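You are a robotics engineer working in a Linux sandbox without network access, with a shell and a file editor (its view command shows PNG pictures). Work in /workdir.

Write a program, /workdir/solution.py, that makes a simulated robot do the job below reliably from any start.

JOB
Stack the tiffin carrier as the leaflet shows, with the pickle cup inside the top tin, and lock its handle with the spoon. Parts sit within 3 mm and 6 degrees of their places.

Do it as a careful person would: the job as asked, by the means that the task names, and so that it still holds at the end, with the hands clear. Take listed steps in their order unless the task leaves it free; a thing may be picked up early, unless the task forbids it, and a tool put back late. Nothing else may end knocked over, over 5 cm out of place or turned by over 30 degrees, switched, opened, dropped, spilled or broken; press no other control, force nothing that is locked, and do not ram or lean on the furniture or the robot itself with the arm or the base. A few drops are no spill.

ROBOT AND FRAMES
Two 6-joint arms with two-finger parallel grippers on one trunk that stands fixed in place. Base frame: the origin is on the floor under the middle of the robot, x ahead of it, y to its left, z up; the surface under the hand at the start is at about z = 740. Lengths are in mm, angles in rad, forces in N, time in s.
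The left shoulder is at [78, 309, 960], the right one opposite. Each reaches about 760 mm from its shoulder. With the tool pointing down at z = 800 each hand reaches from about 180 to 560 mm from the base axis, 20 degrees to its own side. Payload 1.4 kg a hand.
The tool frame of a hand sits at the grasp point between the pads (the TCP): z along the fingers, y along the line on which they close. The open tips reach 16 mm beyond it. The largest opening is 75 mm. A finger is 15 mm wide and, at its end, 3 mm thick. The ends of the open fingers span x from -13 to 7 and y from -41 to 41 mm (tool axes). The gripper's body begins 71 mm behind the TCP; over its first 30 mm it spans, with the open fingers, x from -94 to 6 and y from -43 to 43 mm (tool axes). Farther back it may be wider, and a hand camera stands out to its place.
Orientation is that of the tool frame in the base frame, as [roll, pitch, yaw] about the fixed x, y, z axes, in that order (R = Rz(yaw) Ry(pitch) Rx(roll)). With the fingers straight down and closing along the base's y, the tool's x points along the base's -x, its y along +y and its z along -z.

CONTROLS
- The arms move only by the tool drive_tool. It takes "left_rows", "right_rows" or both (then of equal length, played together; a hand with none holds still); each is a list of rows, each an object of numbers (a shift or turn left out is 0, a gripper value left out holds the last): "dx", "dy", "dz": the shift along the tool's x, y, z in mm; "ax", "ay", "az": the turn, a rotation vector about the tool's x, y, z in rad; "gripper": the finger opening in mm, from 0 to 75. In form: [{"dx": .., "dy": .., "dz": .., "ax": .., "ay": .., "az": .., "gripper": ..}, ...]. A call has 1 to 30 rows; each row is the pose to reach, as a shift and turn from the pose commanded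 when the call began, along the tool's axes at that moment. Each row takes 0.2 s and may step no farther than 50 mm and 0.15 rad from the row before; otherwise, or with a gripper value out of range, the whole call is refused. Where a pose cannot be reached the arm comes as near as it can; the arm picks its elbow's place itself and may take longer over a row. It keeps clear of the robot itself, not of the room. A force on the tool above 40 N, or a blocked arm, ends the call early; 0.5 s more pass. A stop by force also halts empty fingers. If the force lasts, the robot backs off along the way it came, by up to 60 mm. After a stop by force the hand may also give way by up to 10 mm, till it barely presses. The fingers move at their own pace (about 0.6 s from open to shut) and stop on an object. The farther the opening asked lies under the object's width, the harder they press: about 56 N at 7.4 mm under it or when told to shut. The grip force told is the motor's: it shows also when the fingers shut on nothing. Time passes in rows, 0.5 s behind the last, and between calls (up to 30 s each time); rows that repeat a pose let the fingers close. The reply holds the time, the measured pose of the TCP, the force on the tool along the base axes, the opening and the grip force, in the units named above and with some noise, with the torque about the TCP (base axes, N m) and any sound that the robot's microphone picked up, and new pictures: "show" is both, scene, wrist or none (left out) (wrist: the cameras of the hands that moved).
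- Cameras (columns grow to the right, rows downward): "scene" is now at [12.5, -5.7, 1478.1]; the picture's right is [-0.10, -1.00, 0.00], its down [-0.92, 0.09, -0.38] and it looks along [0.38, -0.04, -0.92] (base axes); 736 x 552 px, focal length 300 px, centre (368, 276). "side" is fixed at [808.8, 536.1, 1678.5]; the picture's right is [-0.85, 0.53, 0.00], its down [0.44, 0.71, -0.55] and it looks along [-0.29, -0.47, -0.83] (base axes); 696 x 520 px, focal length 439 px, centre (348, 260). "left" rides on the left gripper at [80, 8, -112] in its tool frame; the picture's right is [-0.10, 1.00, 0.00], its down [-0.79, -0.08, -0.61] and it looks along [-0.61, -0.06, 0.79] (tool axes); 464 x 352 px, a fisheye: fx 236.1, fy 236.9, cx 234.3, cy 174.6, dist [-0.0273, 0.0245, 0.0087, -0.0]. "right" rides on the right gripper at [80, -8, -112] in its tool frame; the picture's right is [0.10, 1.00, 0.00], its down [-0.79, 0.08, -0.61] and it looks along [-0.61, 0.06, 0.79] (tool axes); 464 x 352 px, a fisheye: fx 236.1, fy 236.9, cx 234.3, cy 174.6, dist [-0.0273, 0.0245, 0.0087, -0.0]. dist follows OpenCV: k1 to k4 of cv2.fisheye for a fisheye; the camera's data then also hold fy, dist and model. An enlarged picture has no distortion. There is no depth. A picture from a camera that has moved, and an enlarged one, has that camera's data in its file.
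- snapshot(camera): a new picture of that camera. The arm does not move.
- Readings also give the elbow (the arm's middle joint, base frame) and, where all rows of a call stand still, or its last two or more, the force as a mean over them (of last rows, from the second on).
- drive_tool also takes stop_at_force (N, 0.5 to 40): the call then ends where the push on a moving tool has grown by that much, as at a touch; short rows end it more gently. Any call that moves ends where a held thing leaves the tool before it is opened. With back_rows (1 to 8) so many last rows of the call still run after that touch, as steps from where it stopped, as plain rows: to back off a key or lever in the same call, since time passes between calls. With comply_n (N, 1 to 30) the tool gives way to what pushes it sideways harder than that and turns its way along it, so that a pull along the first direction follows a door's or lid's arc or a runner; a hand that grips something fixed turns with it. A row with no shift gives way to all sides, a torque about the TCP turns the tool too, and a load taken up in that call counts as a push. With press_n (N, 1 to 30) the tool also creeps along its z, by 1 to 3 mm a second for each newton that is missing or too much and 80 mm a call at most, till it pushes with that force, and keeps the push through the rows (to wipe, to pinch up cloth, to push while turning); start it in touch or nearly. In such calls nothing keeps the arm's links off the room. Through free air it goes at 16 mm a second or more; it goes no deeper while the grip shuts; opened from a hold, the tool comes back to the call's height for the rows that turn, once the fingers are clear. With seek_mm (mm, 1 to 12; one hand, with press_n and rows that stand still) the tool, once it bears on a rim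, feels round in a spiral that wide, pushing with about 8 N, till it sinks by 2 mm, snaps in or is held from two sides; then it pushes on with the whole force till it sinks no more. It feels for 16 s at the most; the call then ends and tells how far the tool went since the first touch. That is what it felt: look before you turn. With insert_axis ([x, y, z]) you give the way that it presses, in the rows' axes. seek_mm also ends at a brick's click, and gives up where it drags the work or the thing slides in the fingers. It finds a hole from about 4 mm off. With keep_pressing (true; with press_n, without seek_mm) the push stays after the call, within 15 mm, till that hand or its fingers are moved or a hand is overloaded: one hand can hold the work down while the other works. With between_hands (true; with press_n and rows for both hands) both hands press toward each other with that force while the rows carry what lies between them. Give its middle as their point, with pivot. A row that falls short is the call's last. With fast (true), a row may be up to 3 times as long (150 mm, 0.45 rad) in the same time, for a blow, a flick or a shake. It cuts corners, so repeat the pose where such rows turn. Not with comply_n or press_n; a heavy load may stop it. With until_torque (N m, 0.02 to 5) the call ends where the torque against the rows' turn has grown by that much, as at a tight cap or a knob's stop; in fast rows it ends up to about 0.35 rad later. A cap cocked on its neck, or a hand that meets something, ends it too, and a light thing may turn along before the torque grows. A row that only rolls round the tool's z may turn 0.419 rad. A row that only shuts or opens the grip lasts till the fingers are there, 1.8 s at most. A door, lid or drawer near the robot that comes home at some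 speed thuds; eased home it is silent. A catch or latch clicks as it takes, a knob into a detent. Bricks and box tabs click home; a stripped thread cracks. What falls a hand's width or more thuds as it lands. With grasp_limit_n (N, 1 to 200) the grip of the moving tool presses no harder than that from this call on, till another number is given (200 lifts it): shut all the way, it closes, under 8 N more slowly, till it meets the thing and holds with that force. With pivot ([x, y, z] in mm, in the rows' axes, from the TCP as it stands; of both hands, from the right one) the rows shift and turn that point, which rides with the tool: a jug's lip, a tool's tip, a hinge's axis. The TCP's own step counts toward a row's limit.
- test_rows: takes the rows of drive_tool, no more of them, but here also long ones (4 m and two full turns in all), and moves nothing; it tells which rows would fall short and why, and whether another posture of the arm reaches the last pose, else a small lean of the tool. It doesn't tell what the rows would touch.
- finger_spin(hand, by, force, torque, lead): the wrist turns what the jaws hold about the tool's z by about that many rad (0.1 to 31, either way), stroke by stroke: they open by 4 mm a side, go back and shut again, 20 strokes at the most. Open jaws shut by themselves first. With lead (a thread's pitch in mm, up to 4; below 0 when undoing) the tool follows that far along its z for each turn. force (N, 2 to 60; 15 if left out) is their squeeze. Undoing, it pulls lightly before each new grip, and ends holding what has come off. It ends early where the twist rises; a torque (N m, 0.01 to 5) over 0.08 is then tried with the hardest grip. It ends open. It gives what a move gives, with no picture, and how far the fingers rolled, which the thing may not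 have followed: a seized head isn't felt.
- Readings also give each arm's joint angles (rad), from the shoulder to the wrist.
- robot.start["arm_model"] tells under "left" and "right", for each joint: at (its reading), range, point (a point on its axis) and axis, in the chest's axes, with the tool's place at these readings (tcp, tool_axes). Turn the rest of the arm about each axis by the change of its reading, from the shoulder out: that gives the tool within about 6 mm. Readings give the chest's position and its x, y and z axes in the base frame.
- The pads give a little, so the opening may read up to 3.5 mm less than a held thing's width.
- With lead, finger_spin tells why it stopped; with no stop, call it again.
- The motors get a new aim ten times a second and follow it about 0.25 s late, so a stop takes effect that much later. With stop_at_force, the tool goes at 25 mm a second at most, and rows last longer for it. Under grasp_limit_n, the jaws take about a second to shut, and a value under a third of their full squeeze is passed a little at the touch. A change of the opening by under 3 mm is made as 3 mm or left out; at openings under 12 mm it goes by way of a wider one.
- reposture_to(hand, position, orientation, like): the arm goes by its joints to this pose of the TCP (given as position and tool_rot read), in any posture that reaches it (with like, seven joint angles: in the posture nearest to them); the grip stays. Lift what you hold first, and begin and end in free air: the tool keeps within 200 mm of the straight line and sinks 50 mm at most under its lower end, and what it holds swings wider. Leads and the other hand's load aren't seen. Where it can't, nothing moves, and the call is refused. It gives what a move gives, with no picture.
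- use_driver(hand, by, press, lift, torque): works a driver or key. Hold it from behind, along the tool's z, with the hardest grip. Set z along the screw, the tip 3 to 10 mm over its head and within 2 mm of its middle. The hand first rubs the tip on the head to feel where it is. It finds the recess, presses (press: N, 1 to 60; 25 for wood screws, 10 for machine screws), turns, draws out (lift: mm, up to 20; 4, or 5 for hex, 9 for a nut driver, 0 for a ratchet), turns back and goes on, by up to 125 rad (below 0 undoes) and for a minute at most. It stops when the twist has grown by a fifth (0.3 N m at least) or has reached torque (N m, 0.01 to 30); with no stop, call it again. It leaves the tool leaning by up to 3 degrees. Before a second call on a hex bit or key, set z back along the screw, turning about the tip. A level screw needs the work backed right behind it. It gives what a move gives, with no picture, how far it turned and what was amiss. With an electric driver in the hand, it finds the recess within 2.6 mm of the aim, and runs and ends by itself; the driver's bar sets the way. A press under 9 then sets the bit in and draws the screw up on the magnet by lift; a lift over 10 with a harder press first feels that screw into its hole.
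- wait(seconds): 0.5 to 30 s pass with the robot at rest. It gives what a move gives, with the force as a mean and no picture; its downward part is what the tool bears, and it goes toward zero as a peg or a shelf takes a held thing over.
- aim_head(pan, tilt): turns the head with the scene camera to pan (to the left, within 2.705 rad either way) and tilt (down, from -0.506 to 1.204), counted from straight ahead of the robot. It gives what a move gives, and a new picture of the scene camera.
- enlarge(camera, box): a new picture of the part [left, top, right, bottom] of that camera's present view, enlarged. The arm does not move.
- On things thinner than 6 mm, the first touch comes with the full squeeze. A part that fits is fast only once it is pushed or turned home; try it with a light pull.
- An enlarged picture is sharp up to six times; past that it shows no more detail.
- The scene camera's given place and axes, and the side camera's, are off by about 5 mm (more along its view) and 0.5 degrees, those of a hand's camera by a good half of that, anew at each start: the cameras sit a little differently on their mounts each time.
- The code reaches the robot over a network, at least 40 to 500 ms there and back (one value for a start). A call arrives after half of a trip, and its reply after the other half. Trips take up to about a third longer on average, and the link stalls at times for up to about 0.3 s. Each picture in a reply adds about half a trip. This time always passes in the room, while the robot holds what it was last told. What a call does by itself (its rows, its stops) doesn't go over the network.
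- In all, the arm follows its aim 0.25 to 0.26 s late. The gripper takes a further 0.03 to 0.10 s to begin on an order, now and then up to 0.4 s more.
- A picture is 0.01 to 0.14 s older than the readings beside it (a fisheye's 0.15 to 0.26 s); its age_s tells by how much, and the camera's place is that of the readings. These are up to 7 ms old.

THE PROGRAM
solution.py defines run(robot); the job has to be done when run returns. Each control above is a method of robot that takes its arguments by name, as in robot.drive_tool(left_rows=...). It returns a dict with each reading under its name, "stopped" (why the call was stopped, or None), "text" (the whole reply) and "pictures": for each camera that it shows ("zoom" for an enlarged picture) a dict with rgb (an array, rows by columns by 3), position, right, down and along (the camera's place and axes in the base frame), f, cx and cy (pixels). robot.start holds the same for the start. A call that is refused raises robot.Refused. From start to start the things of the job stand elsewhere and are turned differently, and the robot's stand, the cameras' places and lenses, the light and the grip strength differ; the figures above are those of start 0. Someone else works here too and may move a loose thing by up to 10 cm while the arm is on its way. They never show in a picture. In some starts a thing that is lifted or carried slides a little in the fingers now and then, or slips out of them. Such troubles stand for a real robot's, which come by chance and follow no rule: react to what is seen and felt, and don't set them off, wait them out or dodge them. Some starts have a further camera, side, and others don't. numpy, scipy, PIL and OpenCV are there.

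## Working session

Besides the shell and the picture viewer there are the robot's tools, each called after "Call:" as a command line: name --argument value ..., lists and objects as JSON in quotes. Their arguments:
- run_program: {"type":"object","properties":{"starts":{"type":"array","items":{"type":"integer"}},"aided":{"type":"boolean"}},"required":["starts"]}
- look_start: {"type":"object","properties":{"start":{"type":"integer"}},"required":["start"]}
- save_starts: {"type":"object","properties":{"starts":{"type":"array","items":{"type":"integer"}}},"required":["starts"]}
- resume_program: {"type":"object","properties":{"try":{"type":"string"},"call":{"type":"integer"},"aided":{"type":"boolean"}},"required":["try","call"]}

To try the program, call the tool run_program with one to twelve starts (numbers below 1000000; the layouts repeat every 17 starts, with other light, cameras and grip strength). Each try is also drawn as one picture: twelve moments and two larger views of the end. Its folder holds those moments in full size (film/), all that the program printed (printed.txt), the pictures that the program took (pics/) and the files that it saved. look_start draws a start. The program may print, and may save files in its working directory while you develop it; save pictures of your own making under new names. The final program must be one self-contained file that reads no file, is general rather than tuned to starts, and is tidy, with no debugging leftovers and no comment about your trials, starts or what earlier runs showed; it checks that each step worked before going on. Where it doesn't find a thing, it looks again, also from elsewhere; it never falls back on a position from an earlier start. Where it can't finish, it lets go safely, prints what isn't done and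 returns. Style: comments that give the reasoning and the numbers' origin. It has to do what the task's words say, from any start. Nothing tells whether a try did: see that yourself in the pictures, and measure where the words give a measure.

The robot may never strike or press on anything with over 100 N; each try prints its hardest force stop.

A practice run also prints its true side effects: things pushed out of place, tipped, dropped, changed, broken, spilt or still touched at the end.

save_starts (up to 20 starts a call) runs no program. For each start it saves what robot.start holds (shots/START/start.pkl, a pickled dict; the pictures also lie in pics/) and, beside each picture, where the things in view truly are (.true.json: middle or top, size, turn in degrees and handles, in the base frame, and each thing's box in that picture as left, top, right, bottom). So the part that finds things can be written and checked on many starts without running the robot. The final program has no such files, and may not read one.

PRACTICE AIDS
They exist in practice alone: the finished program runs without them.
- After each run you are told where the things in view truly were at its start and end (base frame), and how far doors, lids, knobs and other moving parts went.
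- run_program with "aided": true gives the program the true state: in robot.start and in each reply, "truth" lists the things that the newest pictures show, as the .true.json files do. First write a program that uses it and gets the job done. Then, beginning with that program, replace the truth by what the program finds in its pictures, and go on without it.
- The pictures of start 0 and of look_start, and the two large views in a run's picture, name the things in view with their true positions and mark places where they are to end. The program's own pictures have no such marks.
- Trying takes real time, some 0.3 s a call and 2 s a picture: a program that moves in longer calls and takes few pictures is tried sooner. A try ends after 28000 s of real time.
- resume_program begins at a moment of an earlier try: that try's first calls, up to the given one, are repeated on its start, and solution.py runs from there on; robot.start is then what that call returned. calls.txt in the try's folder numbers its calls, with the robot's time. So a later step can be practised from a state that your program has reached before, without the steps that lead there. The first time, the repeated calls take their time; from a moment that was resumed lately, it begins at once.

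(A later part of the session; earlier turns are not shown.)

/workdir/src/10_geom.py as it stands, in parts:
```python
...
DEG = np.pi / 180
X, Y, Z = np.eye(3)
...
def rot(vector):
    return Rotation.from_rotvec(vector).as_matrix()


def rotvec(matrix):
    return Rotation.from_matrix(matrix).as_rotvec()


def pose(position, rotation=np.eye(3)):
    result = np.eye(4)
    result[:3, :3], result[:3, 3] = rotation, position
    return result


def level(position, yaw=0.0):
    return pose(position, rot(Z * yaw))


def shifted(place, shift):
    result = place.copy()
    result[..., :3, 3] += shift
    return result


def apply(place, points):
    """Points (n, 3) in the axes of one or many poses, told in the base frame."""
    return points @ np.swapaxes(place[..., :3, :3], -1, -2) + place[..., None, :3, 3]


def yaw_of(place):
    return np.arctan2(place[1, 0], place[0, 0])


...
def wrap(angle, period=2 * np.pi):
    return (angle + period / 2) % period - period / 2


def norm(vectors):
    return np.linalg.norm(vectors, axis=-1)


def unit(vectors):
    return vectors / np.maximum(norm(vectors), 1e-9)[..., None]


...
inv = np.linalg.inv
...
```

```bash
cd /workdir
cat > src/20_vision.py <<'EOF'

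# ------------------------------------------------------------------- parts
# Sizes measured on enlarged pictures. A part's origin is the middle of its foot, with x
# along the posts, lugs or slots; the spoon's is the middle of its axis, x toward the bowl.

TABLE = 740.0
POST_X, POST_TOP = 58.3, 177.0
HEIGHT = {"frame": 8.0, "tin": 48.0, "lid": 20.0, "cup": 23.0, "handle": 46.0,
          "spoon": 7.0, "rest": 24.0}
RADIUS = {"frame": 60.0, "tin": 55.0, "lid": 55.0, "cup": 22.8}
ROUND = ("lid", "cup")
SHANK_RADIUS = 2.5

# Colour layers in which an edge is looked for; ANY takes a step either way in any of them.
PALE, TEAL, BRIGHT, BLACK, ANY = range(5)

# An edge model is an array with a row for each sample: its point, half the stretch of edge
# that it stands for, the direction in which its layer falls, and the layer.


def edge_rows(points, along, falling, layer):
    points = np.atleast_2d(points)
    columns = [np.broadcast_to(v, points.shape) for v in (points, along, falling)]
    return np.column_stack(columns + [np.full(len(points), layer)])


def ring(radius, z, layer, falling=1, count=60):
    angles = (np.arange(count) + 0.5) * 2 * np.pi / count
    out = np.column_stack([np.cos(angles), np.sin(angles), np.zeros(count)])
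    along = np.cross(Z, out) * min(1.5, np.pi * radius / count)
    return edge_rows(out * radius + Z * z, along, out * falling, layer)


def line(a, b, falling, layer, count):
    a, b = np.asarray(a, float), np.asarray(b, float)
    shares = (np.arange(count) + 0.5) / count
    return edge_rows(a + np.outer(shares, b - a), (b - a) * 0.35 / count, falling, layer)


def toward(edges, eye):
    """For samples on an upright wall round the z axis: how squarely it faces the eye."""
    return np.sum(unit(edges[:, :2]) * unit(eye - edges[:, :3])[:, :2], axis=1)


def box_outline(middle, half, eye, layer, spacing, rounding=0.0, axes=(0, 1, 2)):
    """The edges of a box that form its outline as seen from the eye."""
    rows = [np.zeros((0, 10))]
    core = np.asarray(half, float) - rounding
    for axis, s, t in itertools.product(axes, (-1, 1), (-1, 1)):
        along, one, other = np.roll(np.eye(3), -axis, axis=0) * [[1], [s], [t]]
        centre = middle + (one + other) * core
        if ((eye - centre) @ one > 0) != ((eye - centre) @ other > 0):
            out = unit(np.cross(along, eye - centre))
            out *= np.sign(out @ (one + other))
            centre = centre + rounding * out
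            count = int(2 * core[axis] / spacing)
            if count:
                rows.append(line(centre - along * core, centre + along * core, out, layer, count))
    return np.vstack(rows)


def sight_meets_box(points, eye, middle, half):
    sight = points - eye
    sight[np.abs(sight) < 1e-9] = 1e-9
    a, b = (np.subtract(middle, half) - eye) / sight, (np.add(middle, half) - eye) / sight
    return np.minimum(a, b).max(axis=1) < np.maximum(a, b).min(axis=1)


def frame_edges(eye):
    rows = [ring(60, 8, PALE)]
    for x in (-POST_X, POST_X):
        # The posts mirror the table, so their sides are faint; their flat tips shine.
        rows.append(box_outline(np.array([x, 0, 90]), (1.5, 7, 73), eye, ANY, 14, axes=(2,)))
        for s in (-1, 1):
            edge = x + 0.7 * s
            rows.append(line((edge, -3, POST_TOP), (edge, 3, POST_TOP), s * X, PALE, 3))
            rows.append(line((x - 0.5, 3 * s, POST_TOP), (x + 0.5, 3 * s, POST_TOP),
                             s * Y, PALE, 3))
    return np.vstack(rows)


def tin_edges(eye):
    lugs = []
    for s, t in itertools.product((-1, 1), repeat=2):
        lugs.append(line((56 * s, 8.2 * t, 42), (64 * s, 8.2 * t, 42), -t * Y, PALE, 3))
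        lugs.append(line((56 * s, 11.2 * t, 42), (64 * s, 11.2 * t, 42), t * Y, PALE, 3))
        lugs.append(line((64 * s, 8.2 * t, 42), (64 * s, 11.2 * t, 42), s * X, PALE, 1))
    lugs = np.vstack(lugs)
    sight = eye - lugs[:, :3]
    at_rim = lugs[:, :2] + sight[:, :2] * 6 / np.maximum(sight[:, 2:], 1)
    return np.vstack([ring(55, 48, PALE, count=80), lugs[norm(at_rim) > 56]])


def lid_edges(eye, seated=False):
    """Seated on a tin, a lid shows the lower edge of its flange in place of its plug's."""
    outer, inner = ring(55, 20, TEAL), ring(49.6, 20, BRIGHT, falling=-1, count=40)
    lower = ring(55, 17.5, TEAL) if seated else ring(52.3, 3, TEAL)
    knob = ring(9.5, 14, BRIGHT, count=16)
    return np.vstack([outer[toward(outer, eye) < 0.03], inner[toward(inner, eye) < -0.1],
                      lower[toward(lower, eye) > (0.03 if seated else 0.22)],
                      knob[toward(knob, eye) > 0.1]])


def handle_edges(eye):
    boxes = [((0, 0, 1.5), (55, 13.5, 1.5), 0), ((0, 0, 1.5), (9, 32, 1.5), 0),
             ((0, 0, 40), (9, 32, 6), 2.5)]
    for s in (-1, 1):
        boxes += [((66.25 * s, 0, 1.5), (4.75, 13.5, 1.5), 0),
                  ((0, 29.5 * s, 20), (9, 2.5, 19), 1.5)]
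        boxes += [((58.25 * s, 11 * t, 1.5), (3.25, 2.5, 1.5), 0) for t in (-1, 1)]
    edges = np.vstack([box_outline(np.array(middle), half, eye, BLACK, 4.2, rounding)
                       for middle, half, rounding in boxes])
    beside = edges[:, :3] + 1.6 * edges[:, 6:9]
    covered = [sight_meets_box(beside, eye, middle, half) for middle, half, _ in boxes]
    return edges[~np.any(covered, axis=0)]


def spoon_edges(eye):
    # The shank is a mirror: it is pale only where it throws the sight above the horizon.
    rise = np.arctan2(eye[2], eye[1])
    across = np.array([0, -np.sin(rise), np.cos(rise)])
    rows = [line((-100, -0.4, 0.3), (-100, 0.4, 0.3), -X, PALE, 2)]
    for angle, s in ((rise / 2, -1), (rise / 2 + np.pi / 2, 1)):
        offset = SHANK_RADIUS * np.array([0, np.cos(angle), np.sin(angle)])
        rows.append(line(offset - 93 * X, offset + 56 * X, s * across, PALE, 22))
    bowl = ring(1, 0, PALE, count=36)
    bowl[:, :6] *= [21, 14, 0, 14, 9, 0]
    bowl[:, 0] += 79
    return np.vstack(rows + [bowl[bowl[:, 0] > 59.5]])


EDGES = {"frame": frame_edges, "tin": tin_edges, "lid": lid_edges,
         "seated lid": lambda eye: lid_edges(eye, seated=True),
         "cup": lambda eye: ring(RADIUS["cup"], 23, PALE, count=48),
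         "handle": handle_edges, "spoon": spoon_edges}

# ------------------------------------------------------------------ vision


def camera_place(picture):
    axes = np.column_stack([picture["right"], picture["down"], picture["along"]])
    return pose(picture["position"], Rotation.from_matrix(axes).as_matrix())


def is_table(rgb):
    """The table is a dull red: green is about 0.67 of red, and blue nearly as strong."""
    r, g, b = np.moveaxis(rgb, -1, 0)
    return (g < 0.8 * r) & (g < 1.33 * b)


class View:
    """A picture without distortion, its camera's pose, and its colour layers."""

    def __init__(self, picture, place):
        self.place, self.f = place, picture["f"]
        self.centre = np.array([picture["cx"], picture["cy"]]) - 0.5
        rgb = picture["rgb"].astype(np.float32)
        self.size = np.array(rgb.shape[1::-1])
        # Exposure differs between cameras, so the table's red is brought to 100.
        table = rgb[::4, ::4][is_table(rgb[::4, ::4])]
        if len(table) > 200:
            rgb *= 100 / np.clip(np.median(table[:, 0]), 60, 170)
        self.rgb = rgb
        r, g = rgb[..., 0], rgb[..., 1]
        self.layers = np.dstack([1.3 * (g - 0.67 * r), 0.7 * (g - r), g,
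                                 -0.5 * (np.maximum(r, g) + np.abs(r - g))])

    @property
    def eye(self):
        return self.place[:3, 3]

    def project(self, points):
        local = (points - self.eye) @ self.place[:3, :3]
        return self.centre + self.f * local[..., :2] / np.maximum(local[..., 2:], 1.0)

    def on_plane(self, pixels, z):
        flat = (np.asarray(pixels) - self.centre) / self.f
        rays = np.concatenate([flat, np.ones_like(flat[..., :1])], -1) @ self.place[:3, :3].T
        return self.eye + rays * (z - self.eye[2]) / np.minimum(rays[..., 2:], -1e-3)

    def scale_at(self, point):
        """Pixels per millimetre."""
        return self.f / max((point - self.eye) @ self.place[:3, 2], 30.0)

    def covered(self, pixels, bodies):
        """Which pixels lie outside the picture or within the outline of a convex body."""
        hidden = np.any((pixels < 2) | (pixels > self.size - 3), axis=1)
        for body in bodies:
            hidden |= inside_hull(pixels, self.project(body))
        return hidden


def inside_hull(points, corners):
    hull = cv2.convexHull(corners.astype(np.float32))[:, 0]
    sides, offsets = np.roll(hull, -1, axis=0) - hull, points[:, None] - hull
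    return np.all(sides[:, 0] * offsets[..., 1] >= sides[:, 1] * offsets[..., 0], axis=1)


def sample(image, pixels):
    flat = pixels.reshape(pixels.shape[0], -1, 2).astype(np.float32)
    values = cv2.remap(image, flat, None, cv2.INTER_LINEAR, borderMode=cv2.BORDER_REPLICATE)
    return values.reshape(pixels.shape[:-1] + image.shape[2:])


class Drawn:
    """The edges of a part at a pose as a view would show them, less what bodies hide."""

    def __init__(self, kind, place, view, bodies=()):
        edges = EDGES[kind]((view.eye - place[:3, 3]) @ place[:3, :3])
        self.total = len(edges)
        edges = edges[~view.covered(view.project(apply(place, edges[:, :3])), bodies)]
        self.points, self.layer = apply(place, edges[:, :3]), edges[:, 9].astype(int)
        self.pixels = view.project(self.points)
        self.along = view.project(self.points + edges[:, 3:6] @ place[:3, :3].T) - self.pixels
        falling = view.project(self.points + 0.1 * edges[:, 6:9] @ place[:3, :3].T) - self.pixels
        normal = unit(self.along[:, ::-1] * [1, -1])
        self.normal = normal * np.sign(np.sum(normal * falling, axis=1))[:, None]


def find_steps(view, drawn, reach):
    """Offset (px) and height of the likeliest step across each sample; height 0 if none."""
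    pitch, blur = 0.5, 0.9
    kernel = np.arange(-5, 6) * pitch
    kernel = -kernel * np.exp(-0.5 * (kernel / blur) ** 2)
    kernel /= kernel[kernel > 0].sum()
    count = int(reach / pitch) + 7
    offsets = np.arange(-count, count + 1) * pitch
    pixels = (drawn.pixels[:, None, None] + offsets[:, None] * drawn.normal[:, None, None]
              + np.linspace(-1, 1, 7)[:, None, None] * drawn.along[:, None, None])
    profile = sample(view.layers, pixels).mean(axis=1)
    fall = np.lib.stride_tricks.sliding_window_view(profile, len(kernel), axis=1) @ kernel
    fall = np.dstack([fall, 1.5 * norm(fall)])
    rows = np.arange(len(fall))
    fall, offsets = fall[rows, :, drawn.layer], offsets[6:-6]
    before, here, after = fall[:, :-2], fall[:, 1:-1], fall[:, 2:]
    peaks = np.where((here >= before) & (here > after) & (here > 6), here, 0)
    best = np.argmax(np.sqrt(peaks) * np.exp(-0.5 * (offsets / reach) ** 2), axis=1)
    a, b, c = before[rows, best], here[rows, best], after[rows, best]
    fraction = np.clip(0.5 * (c - a) / np.maximum(2 * b - a - c, 1e-6), -0.5, 0.5)
    return offsets[best] + pitch * fraction, peaks[rows, best]


class Fit:
    """A fitted pose; of the samples in view, `share` lie on a step, and `seen` of them all."""

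    def __init__(self, place, hits=0.0, shown=1, total=1):
        self.place, self.share, self.seen = place, hits / max(shown, 1), hits / total

    @property
    def good(self):
        return self.share > 0.55 and self.seen > 0.25


FREE = (50, 50, 50, 0.3, 0.3, 0.3)  # spreads of a guess: x, y, z, and turns about them
STANDING = (50, 50, 1.5, 0.3 * DEG, 0.3 * DEG, 0.3)


def refine(kind, place, sights, spread=FREE, reaches=(3.5, 2.5, 1.6, 1.0, 0.8), prior=None):
    """Pulls a model's edges onto the steps in (view, hiding bodies) pairs: robust least squares."""
    prior = place if prior is None else prior
    stiffness = np.diag(1 / np.square(spread))
    for reach in reaches:
        matches, shown, total = [], 0, 0
        for view, bodies in sights:
            drawn = Drawn(kind, place, view, bodies)
            if len(drawn.pixels) < 8:
                return Fit(place)
            scale = view.scale_at(drawn.points.mean(axis=0))
            offset, height = find_steps(view, drawn, max(reach * scale, 1.5))
            matches.append((view, apply(inv(place), drawn.points), drawn.normal / scale,
                            drawn.pixels + offset[:, None] * drawn.normal,
                            np.minimum(height / 18, 1)))
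            shown, total = shown + len(offset), total + drawn.total
        for _ in range(4):
            astray = np.r_[place[:3, 3] - prior[:3, 3], rotvec(place[:3, :3] @ prior[:3, :3].T)]
            matrix, pull, hits = stiffness.copy(), -stiffness @ astray, 0.0
            for view, local, normal, found, strength in matches:
                points = apply(place, local)
                pixels = view.project(points)
                miss = np.sum((found - pixels) * normal, axis=1)
                slope = np.column_stack([np.sum((view.project(points + 0.01 * axis) - pixels)
                                                * normal, axis=1) for axis in (X, Y, Z)]) / 0.01
                slope = np.hstack([slope, np.cross(points - place[:3, 3], slope)])
                # Neighbouring samples err together, so each counts as good to 0.4 mm only.
                weight = strength / (1 + (2.5 * miss / reach) ** 2) ** 2 / 0.4**2
                matrix += slope.T @ (weight[:, None] * slope)
                pull += slope.T @ (weight * miss)
                hits += np.sum((strength > 0) * np.exp(-(miss / 0.6) ** 4))
            step = np.linalg.solve(matrix, pull)
            place = pose(place[:3, 3] + step[:3], rot(step[3:]) @ place[:3, :3])
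    return Fit(place, hits, shown, total)


class Slopes:
    """A shrunken picture's gradients, for scoring many poses of a model quickly."""

    def __init__(self, view, cell):
        self.cell = max(cell, 1.0)
        blurred = cv2.GaussianBlur(view.layers, (0, 0), 0.7 * self.cell)
        columns, rows = (np.arange(0, n, self.cell) for n in view.size)
        down, right = np.gradient(sample(blurred, np.dstack(np.meshgrid(columns, rows))),
                                  axis=(0, 1))
        slopes = np.stack([right, down], axis=-1)
        self.slopes = np.pad(slopes[:, :, [PALE, TEAL, BRIGHT, BLACK, BRIGHT]],
                             ((1, 1), (1, 1), (0, 0), (0, 0)))

    def best_shift(self, drawn, span):
        """The best score of the drawn edges within span px either way, and its shift."""
        steps = np.arange(-int(span / self.cell), int(span / self.cell) + 1)
        cells = np.rint(drawn.pixels / self.cell).astype(int) + 1
        columns = np.clip(cells[:, :1] + steps, 0, self.slopes.shape[1] - 1)[:, None]
        rows = np.clip(cells[:, 1:] + steps, 0, self.slopes.shape[0] - 1)[:, :, None]
        layer = drawn.layer[:, None, None]
        fall = -np.einsum("nijk,nk->nij", self.slopes[rows, columns, layer], drawn.normal)
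        score = np.clip(np.where(layer == ANY, np.abs(fall), fall) / 9, -0.3, 1).sum(axis=0)
        row, column = np.unravel_index(np.argmax(score), score.shape)
        return score[row, column] / drawn.total, steps[[column, row]] * self.cell


def spun(place, angle):
    return place @ level((0, 0, 0), angle)


def locate(kind, guess, view, span, spread=FREE, turn=8 * DEG, riders=(), bodies=()):
    """Finds a part within span mm and turn rad of a guess.

    riders are bodies that hide it and go with it (in its axes); bodies stay where they are.
    """
    def hiding(place):
        return [apply(place, body) for body in riders] + list(bodies)

    middle = apply(guess, Z[None] * HEIGHT[kind.split()[-1]])[0]
    scale, sight = view.scale_at(middle), middle - view.eye
    coarse = Slopes(view, 1.5 * scale)
    has_ring = kind not in ("handle", "spoon")
    turns = [0] if has_ring else np.linspace(-turn, turn, 2 * int(turn / (2.5 * DEG)) + 1)
    # A wrong distance changes the apparent size enough to matter only from close by.
    depths = (-0.5 * span, -0.25 * span, 0, 0.25 * span, 0.5 * span) if norm(sight) < 400 else (0,)
    tries = []
    for angle, depth in itertools.product(turns, depths):
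        place = shifted(spun(guess, angle), unit(sight) * depth)
        drawn = Drawn(kind, place, view, hiding(place))
        if len(drawn.pixels) >= 8:
            score, shift = coarse.best_shift(drawn, span * scale)
            shift = view.place[:3, :2] @ shift / view.scale_at(middle + unit(sight) * depth)
            if spread[2] < 10:
                shift -= sight * shift[2] / sight[2]
            tries.append((score, shifted(place, shift)))
    best = Fit(guess)
    for _, place in sorted(tries, key=lambda t: -t[0])[:3]:
        fit = refine(kind, place, [(view, hiding(place))], spread)
        if kind in ("tin", "frame"):
            # The ring is placed; the lugs or posts now tell the turn.
            fine, slack = Slopes(view, 0.7 * scale), 3 * scale * (kind == "frame")
            places = [spun(fit.place, a) for a in np.arange(-turn, turn, DEG)]
            scores = [fine.best_shift(Drawn(kind, p, view, hiding(fit.place)), slack)[0]
                      for p in places]
            fit = refine(kind, places[np.argmax(scores)], [(view, hiding(fit.place))], spread,
                         (2.0, 1.4, 1.0, 0.8))
        if fit.seen > best.seen:
            best = fit
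        if best.share > 0.85:
            break
    return best


class Plan:
    """A view laid flat on the table, CELL mm to the pixel, with x down the rows."""

    CELL = 3.0
    XS, YS = np.arange(90, 1020, CELL), np.arange(-850, 1000, CELL)
    # Each kind's colour, the height of its plainest face, and its half length and width.
    SHAPES = {"tin": ("steel", 48, 55, 55), "lid": ("teal", 14, 55, 55),
              "cup": ("steel", 23, 22, 22), "handle": ("black", 3, 71, 13),
              "rest": ("tan", 12, 49, 21), "spoon": ("steel", 20, 100, 14)}

    def __init__(self, view):
        self.view = view
        r, g, b = np.moveaxis(view.rgb, -1, 0)
        grey = np.clip((g / (r + 1) - 0.74) / 0.14, 0, 1) * (g < 1.3 * r) * (g < 1.3 * b)
        colours = {"table": is_table(cv2.GaussianBlur(view.rgb, (0, 0), 1)),
                   "teal": np.clip((g - 1.2 * r) / 15, 0, 1),
                   "steel": grey * np.clip((g - 52) / 20, 0, 1),
                   "black": grey * np.clip((76 - g) / 15, 0, 1),
                   "tan": (g > 1.33 * b) & (g > 0.6 * r) & (g < 0.9 * r) & (r > 60)}
        self.colours = {name: image.astype(np.float32) for name, image in colours.items()}

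    def flat(self, colour, height=0.0):
        points = np.stack(np.meshgrid(self.XS, self.YS, [TABLE + height], indexing="ij"), -1)
        pixels = self.view.project(points[:, :, 0]).astype(np.float32)
        return cv2.remap(self.colours[colour], pixels, None, cv2.INTER_LINEAR)

    def stencil(self, kind, yaw):
        """Weights that give a shape's mean colour less that of a band round it."""
        _, _, length, width = self.SHAPES[kind]
        steps = np.arange(-(length + 12) // self.CELL, 1) * self.CELL
        x, y = np.meshgrid(*[np.r_[steps, -steps[-2::-1]]] * 2, indexing="ij")
        x, y = x * np.cos(yaw) + y * np.sin(yaw), y * np.cos(yaw) - x * np.sin(yaw)
        if length == width:
            pieces = [np.hypot(x, y) - length]
        elif kind == "spoon":
            pieces = [np.hypot((x - 79) / 1.5, y) - width,
                      np.maximum(np.abs(x + 22) - 76, np.abs(y) - 2.2)]
        else:
            pieces = [np.maximum(np.abs(x) - length, np.abs(y) - width)]
        weights = 0.0
        for outside in pieces:
            inside, band = outside < 0, (outside > 3) & (outside < 10)
            weights += inside / inside.sum() - band / band.sum()
        return (weights / len(pieces)).astype(np.float32)

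    def candidates(self, kind, count):
        """Rough poses of up to count patches shaped and coloured like this kind, best first."""
        colour, height, length, width = self.SHAPES[kind]
        image = self.flat(colour, height)
        yaws = ([0.0] if length == width else
                np.arange(0, 360, 2.5) * DEG if kind == "spoon" else np.arange(0, 180, 5) * DEG)
        score, best_yaw = np.full(image.shape, -1.0), np.zeros(image.shape)
        for yaw in yaws:
            match = cv2.filter2D(image, -1, self.stencil(kind, yaw))
            best_yaw[match > score] = yaw
            score = np.maximum(score, match)
        found = []
        while len(found) < count and score.max() > 0.33:
            i, j = np.unravel_index(np.argmax(score), score.shape)
            z = TABLE + (height if kind == "spoon" else 0)
            found.append(level((self.XS[i], self.YS[j], z), best_yaw[i, j]))
            score[np.hypot(self.XS[:, None] - self.XS[i], self.YS - self.YS[j]) < length + 20] = -1
        return found

EOF
cat > tools/t_cand.py <<'EOF'
import pickle,json,time,glob
exec(open('src/10_geom.py').read()+open('src/20_vision.py').read())
N={'tiffin frame':'tin','tiffin tin':'tin','tin lid':'lid','pickle cup':'cup','carrying handle':'handle','locking spoon':'spoon','spoon rest':'rest'}
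for i in range(17,34):
    s=pickle.load(open(f'shots/{i}/start.pkl','rb'));p=s['pictures']['scene'];T=json.load(open(f'shots/{i}/pics/000_scene.true.json'))['things']
    t0=time.time();pl=Plan(View(p,camera_place(p)));o=''
    for k,n in (('tin',6),('lid',5),('cup',3),('handle',2),('rest',2),('spoon',2)):
        o+=' | '+k+':'
        for c in pl.candidates(k,n):
            d=min((np.hypot(*(c[:2,3]-t['centre'][:2])),t['yaw']) for t in T if N.get(t['name'])==k)
            o+=' X' if d[0]>45 else ' %d'%d[0]+('/%d'%(wrap(yaw_of(c)/DEG-d[1],360 if k=='spoon' else 180)) if k in('handle','rest','spoon') else '')
    print(i,o,'%.1fs'%(time.time()-t0))
EOF
python3 tools/t_cand.py
```

```text
17  | tin: 16 13 19 17 X X | lid: 17 11 | cup: 18 X X | handle: 13/1 X | rest: 9/1 X | spoon: 14/-1 X 2.3s
18  | tin: 8 7 16 X X X | lid: 12 12 | cup: 11 X X | handle: 9/-1 X | rest: X X | spoon: 12/0 X 2.2s
19  | tin: 31 6 X X 6 X | lid: 6 18 13 | cup: 3 X X | handle: X 8/-1 | rest: 9/0 X | spoon: 10/0 X 2.3s
20  | tin: 7 7 7 31 X X | lid: 3 3 7 | cup: 5 X X | handle: 5/0 X | rest: 5/5 X | spoon: 4/0 X 2.1s
21  | tin: 9 7 5 26 X X | lid: 7 6 10 | cup: 7 X X | handle: 8/1 X | rest: X X | spoon: 5/0 X 2.2s
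22  | tin: 10 24 8 X X X | lid: 11 10 | cup: 9 X X | handle: 8/-1 X | rest: 6/3 X | spoon: 7/-2 X 2.2s
23  | tin: 16 18 21 14 X X | lid: 16 16 17 | cup: 15 X X | handle: 14/-2 X | rest: X 19/15 | spoon: X 11/0 2.1s
24  | tin: 2 1 30 1 X X | lid: 1 1 7 | cup: 2 X X | handle: 2/-2 X | rest: 2/0 X | spoon: 4/0 X 2.3s
25  | tin: 4 29 X 11 X 15 | lid: 3 8 10 | cup: 3 X X | handle: X 6/1 | rest: X X | spoon: X X 2.1s
26  | tin: 2 5 20 3 X X | lid: 4 8 | cup: 5 X X | handle: 5/0 X | rest: X X | spoon: 7/1 X 2.1s
27  | tin: 4 2 23 7 X X | lid: 7 3 9 | cup: 3 X X | handle: 4/0 X | rest: X X | spoon: 5/0 X 2.1s
28  | tin: 6 8 24 X X X | lid: 8 6 8 | cup: 4 X X | handle: 4/0 X | rest: X X | spoon: 4/-1 X 2.1s
29  | tin: 21 6 0 X 3 X | lid: 5 9 5 | cup: 4 X X | handle: X 4/-3 | rest: X X | spoon: X 5/0 2.0s
30  | tin: 5 1 26 6 X X | lid: 3 2 2 | cup: 6 X X | handle: 3/-2 X | rest: X X | spoon: X X 2.1s
31  | tin: 5 31 X X X X | lid: 3 3 0 | cup: 2 X X | handle: 1/0 X | rest: 3/0 X | spoon: 3/0 X 2.2s
32  | tin: 3 21 6 X X X | lid: 6 4 | cup: 2 X X | handle: 2/-1 X | rest: X X | spoon: X X 2.1s
33  | tin: 5 7 7 22 X X | lid: 7 7 6 | cup: 6 X X | handle: 7/-1 X | rest: X X | spoon: 5/0 X 2.1s
```

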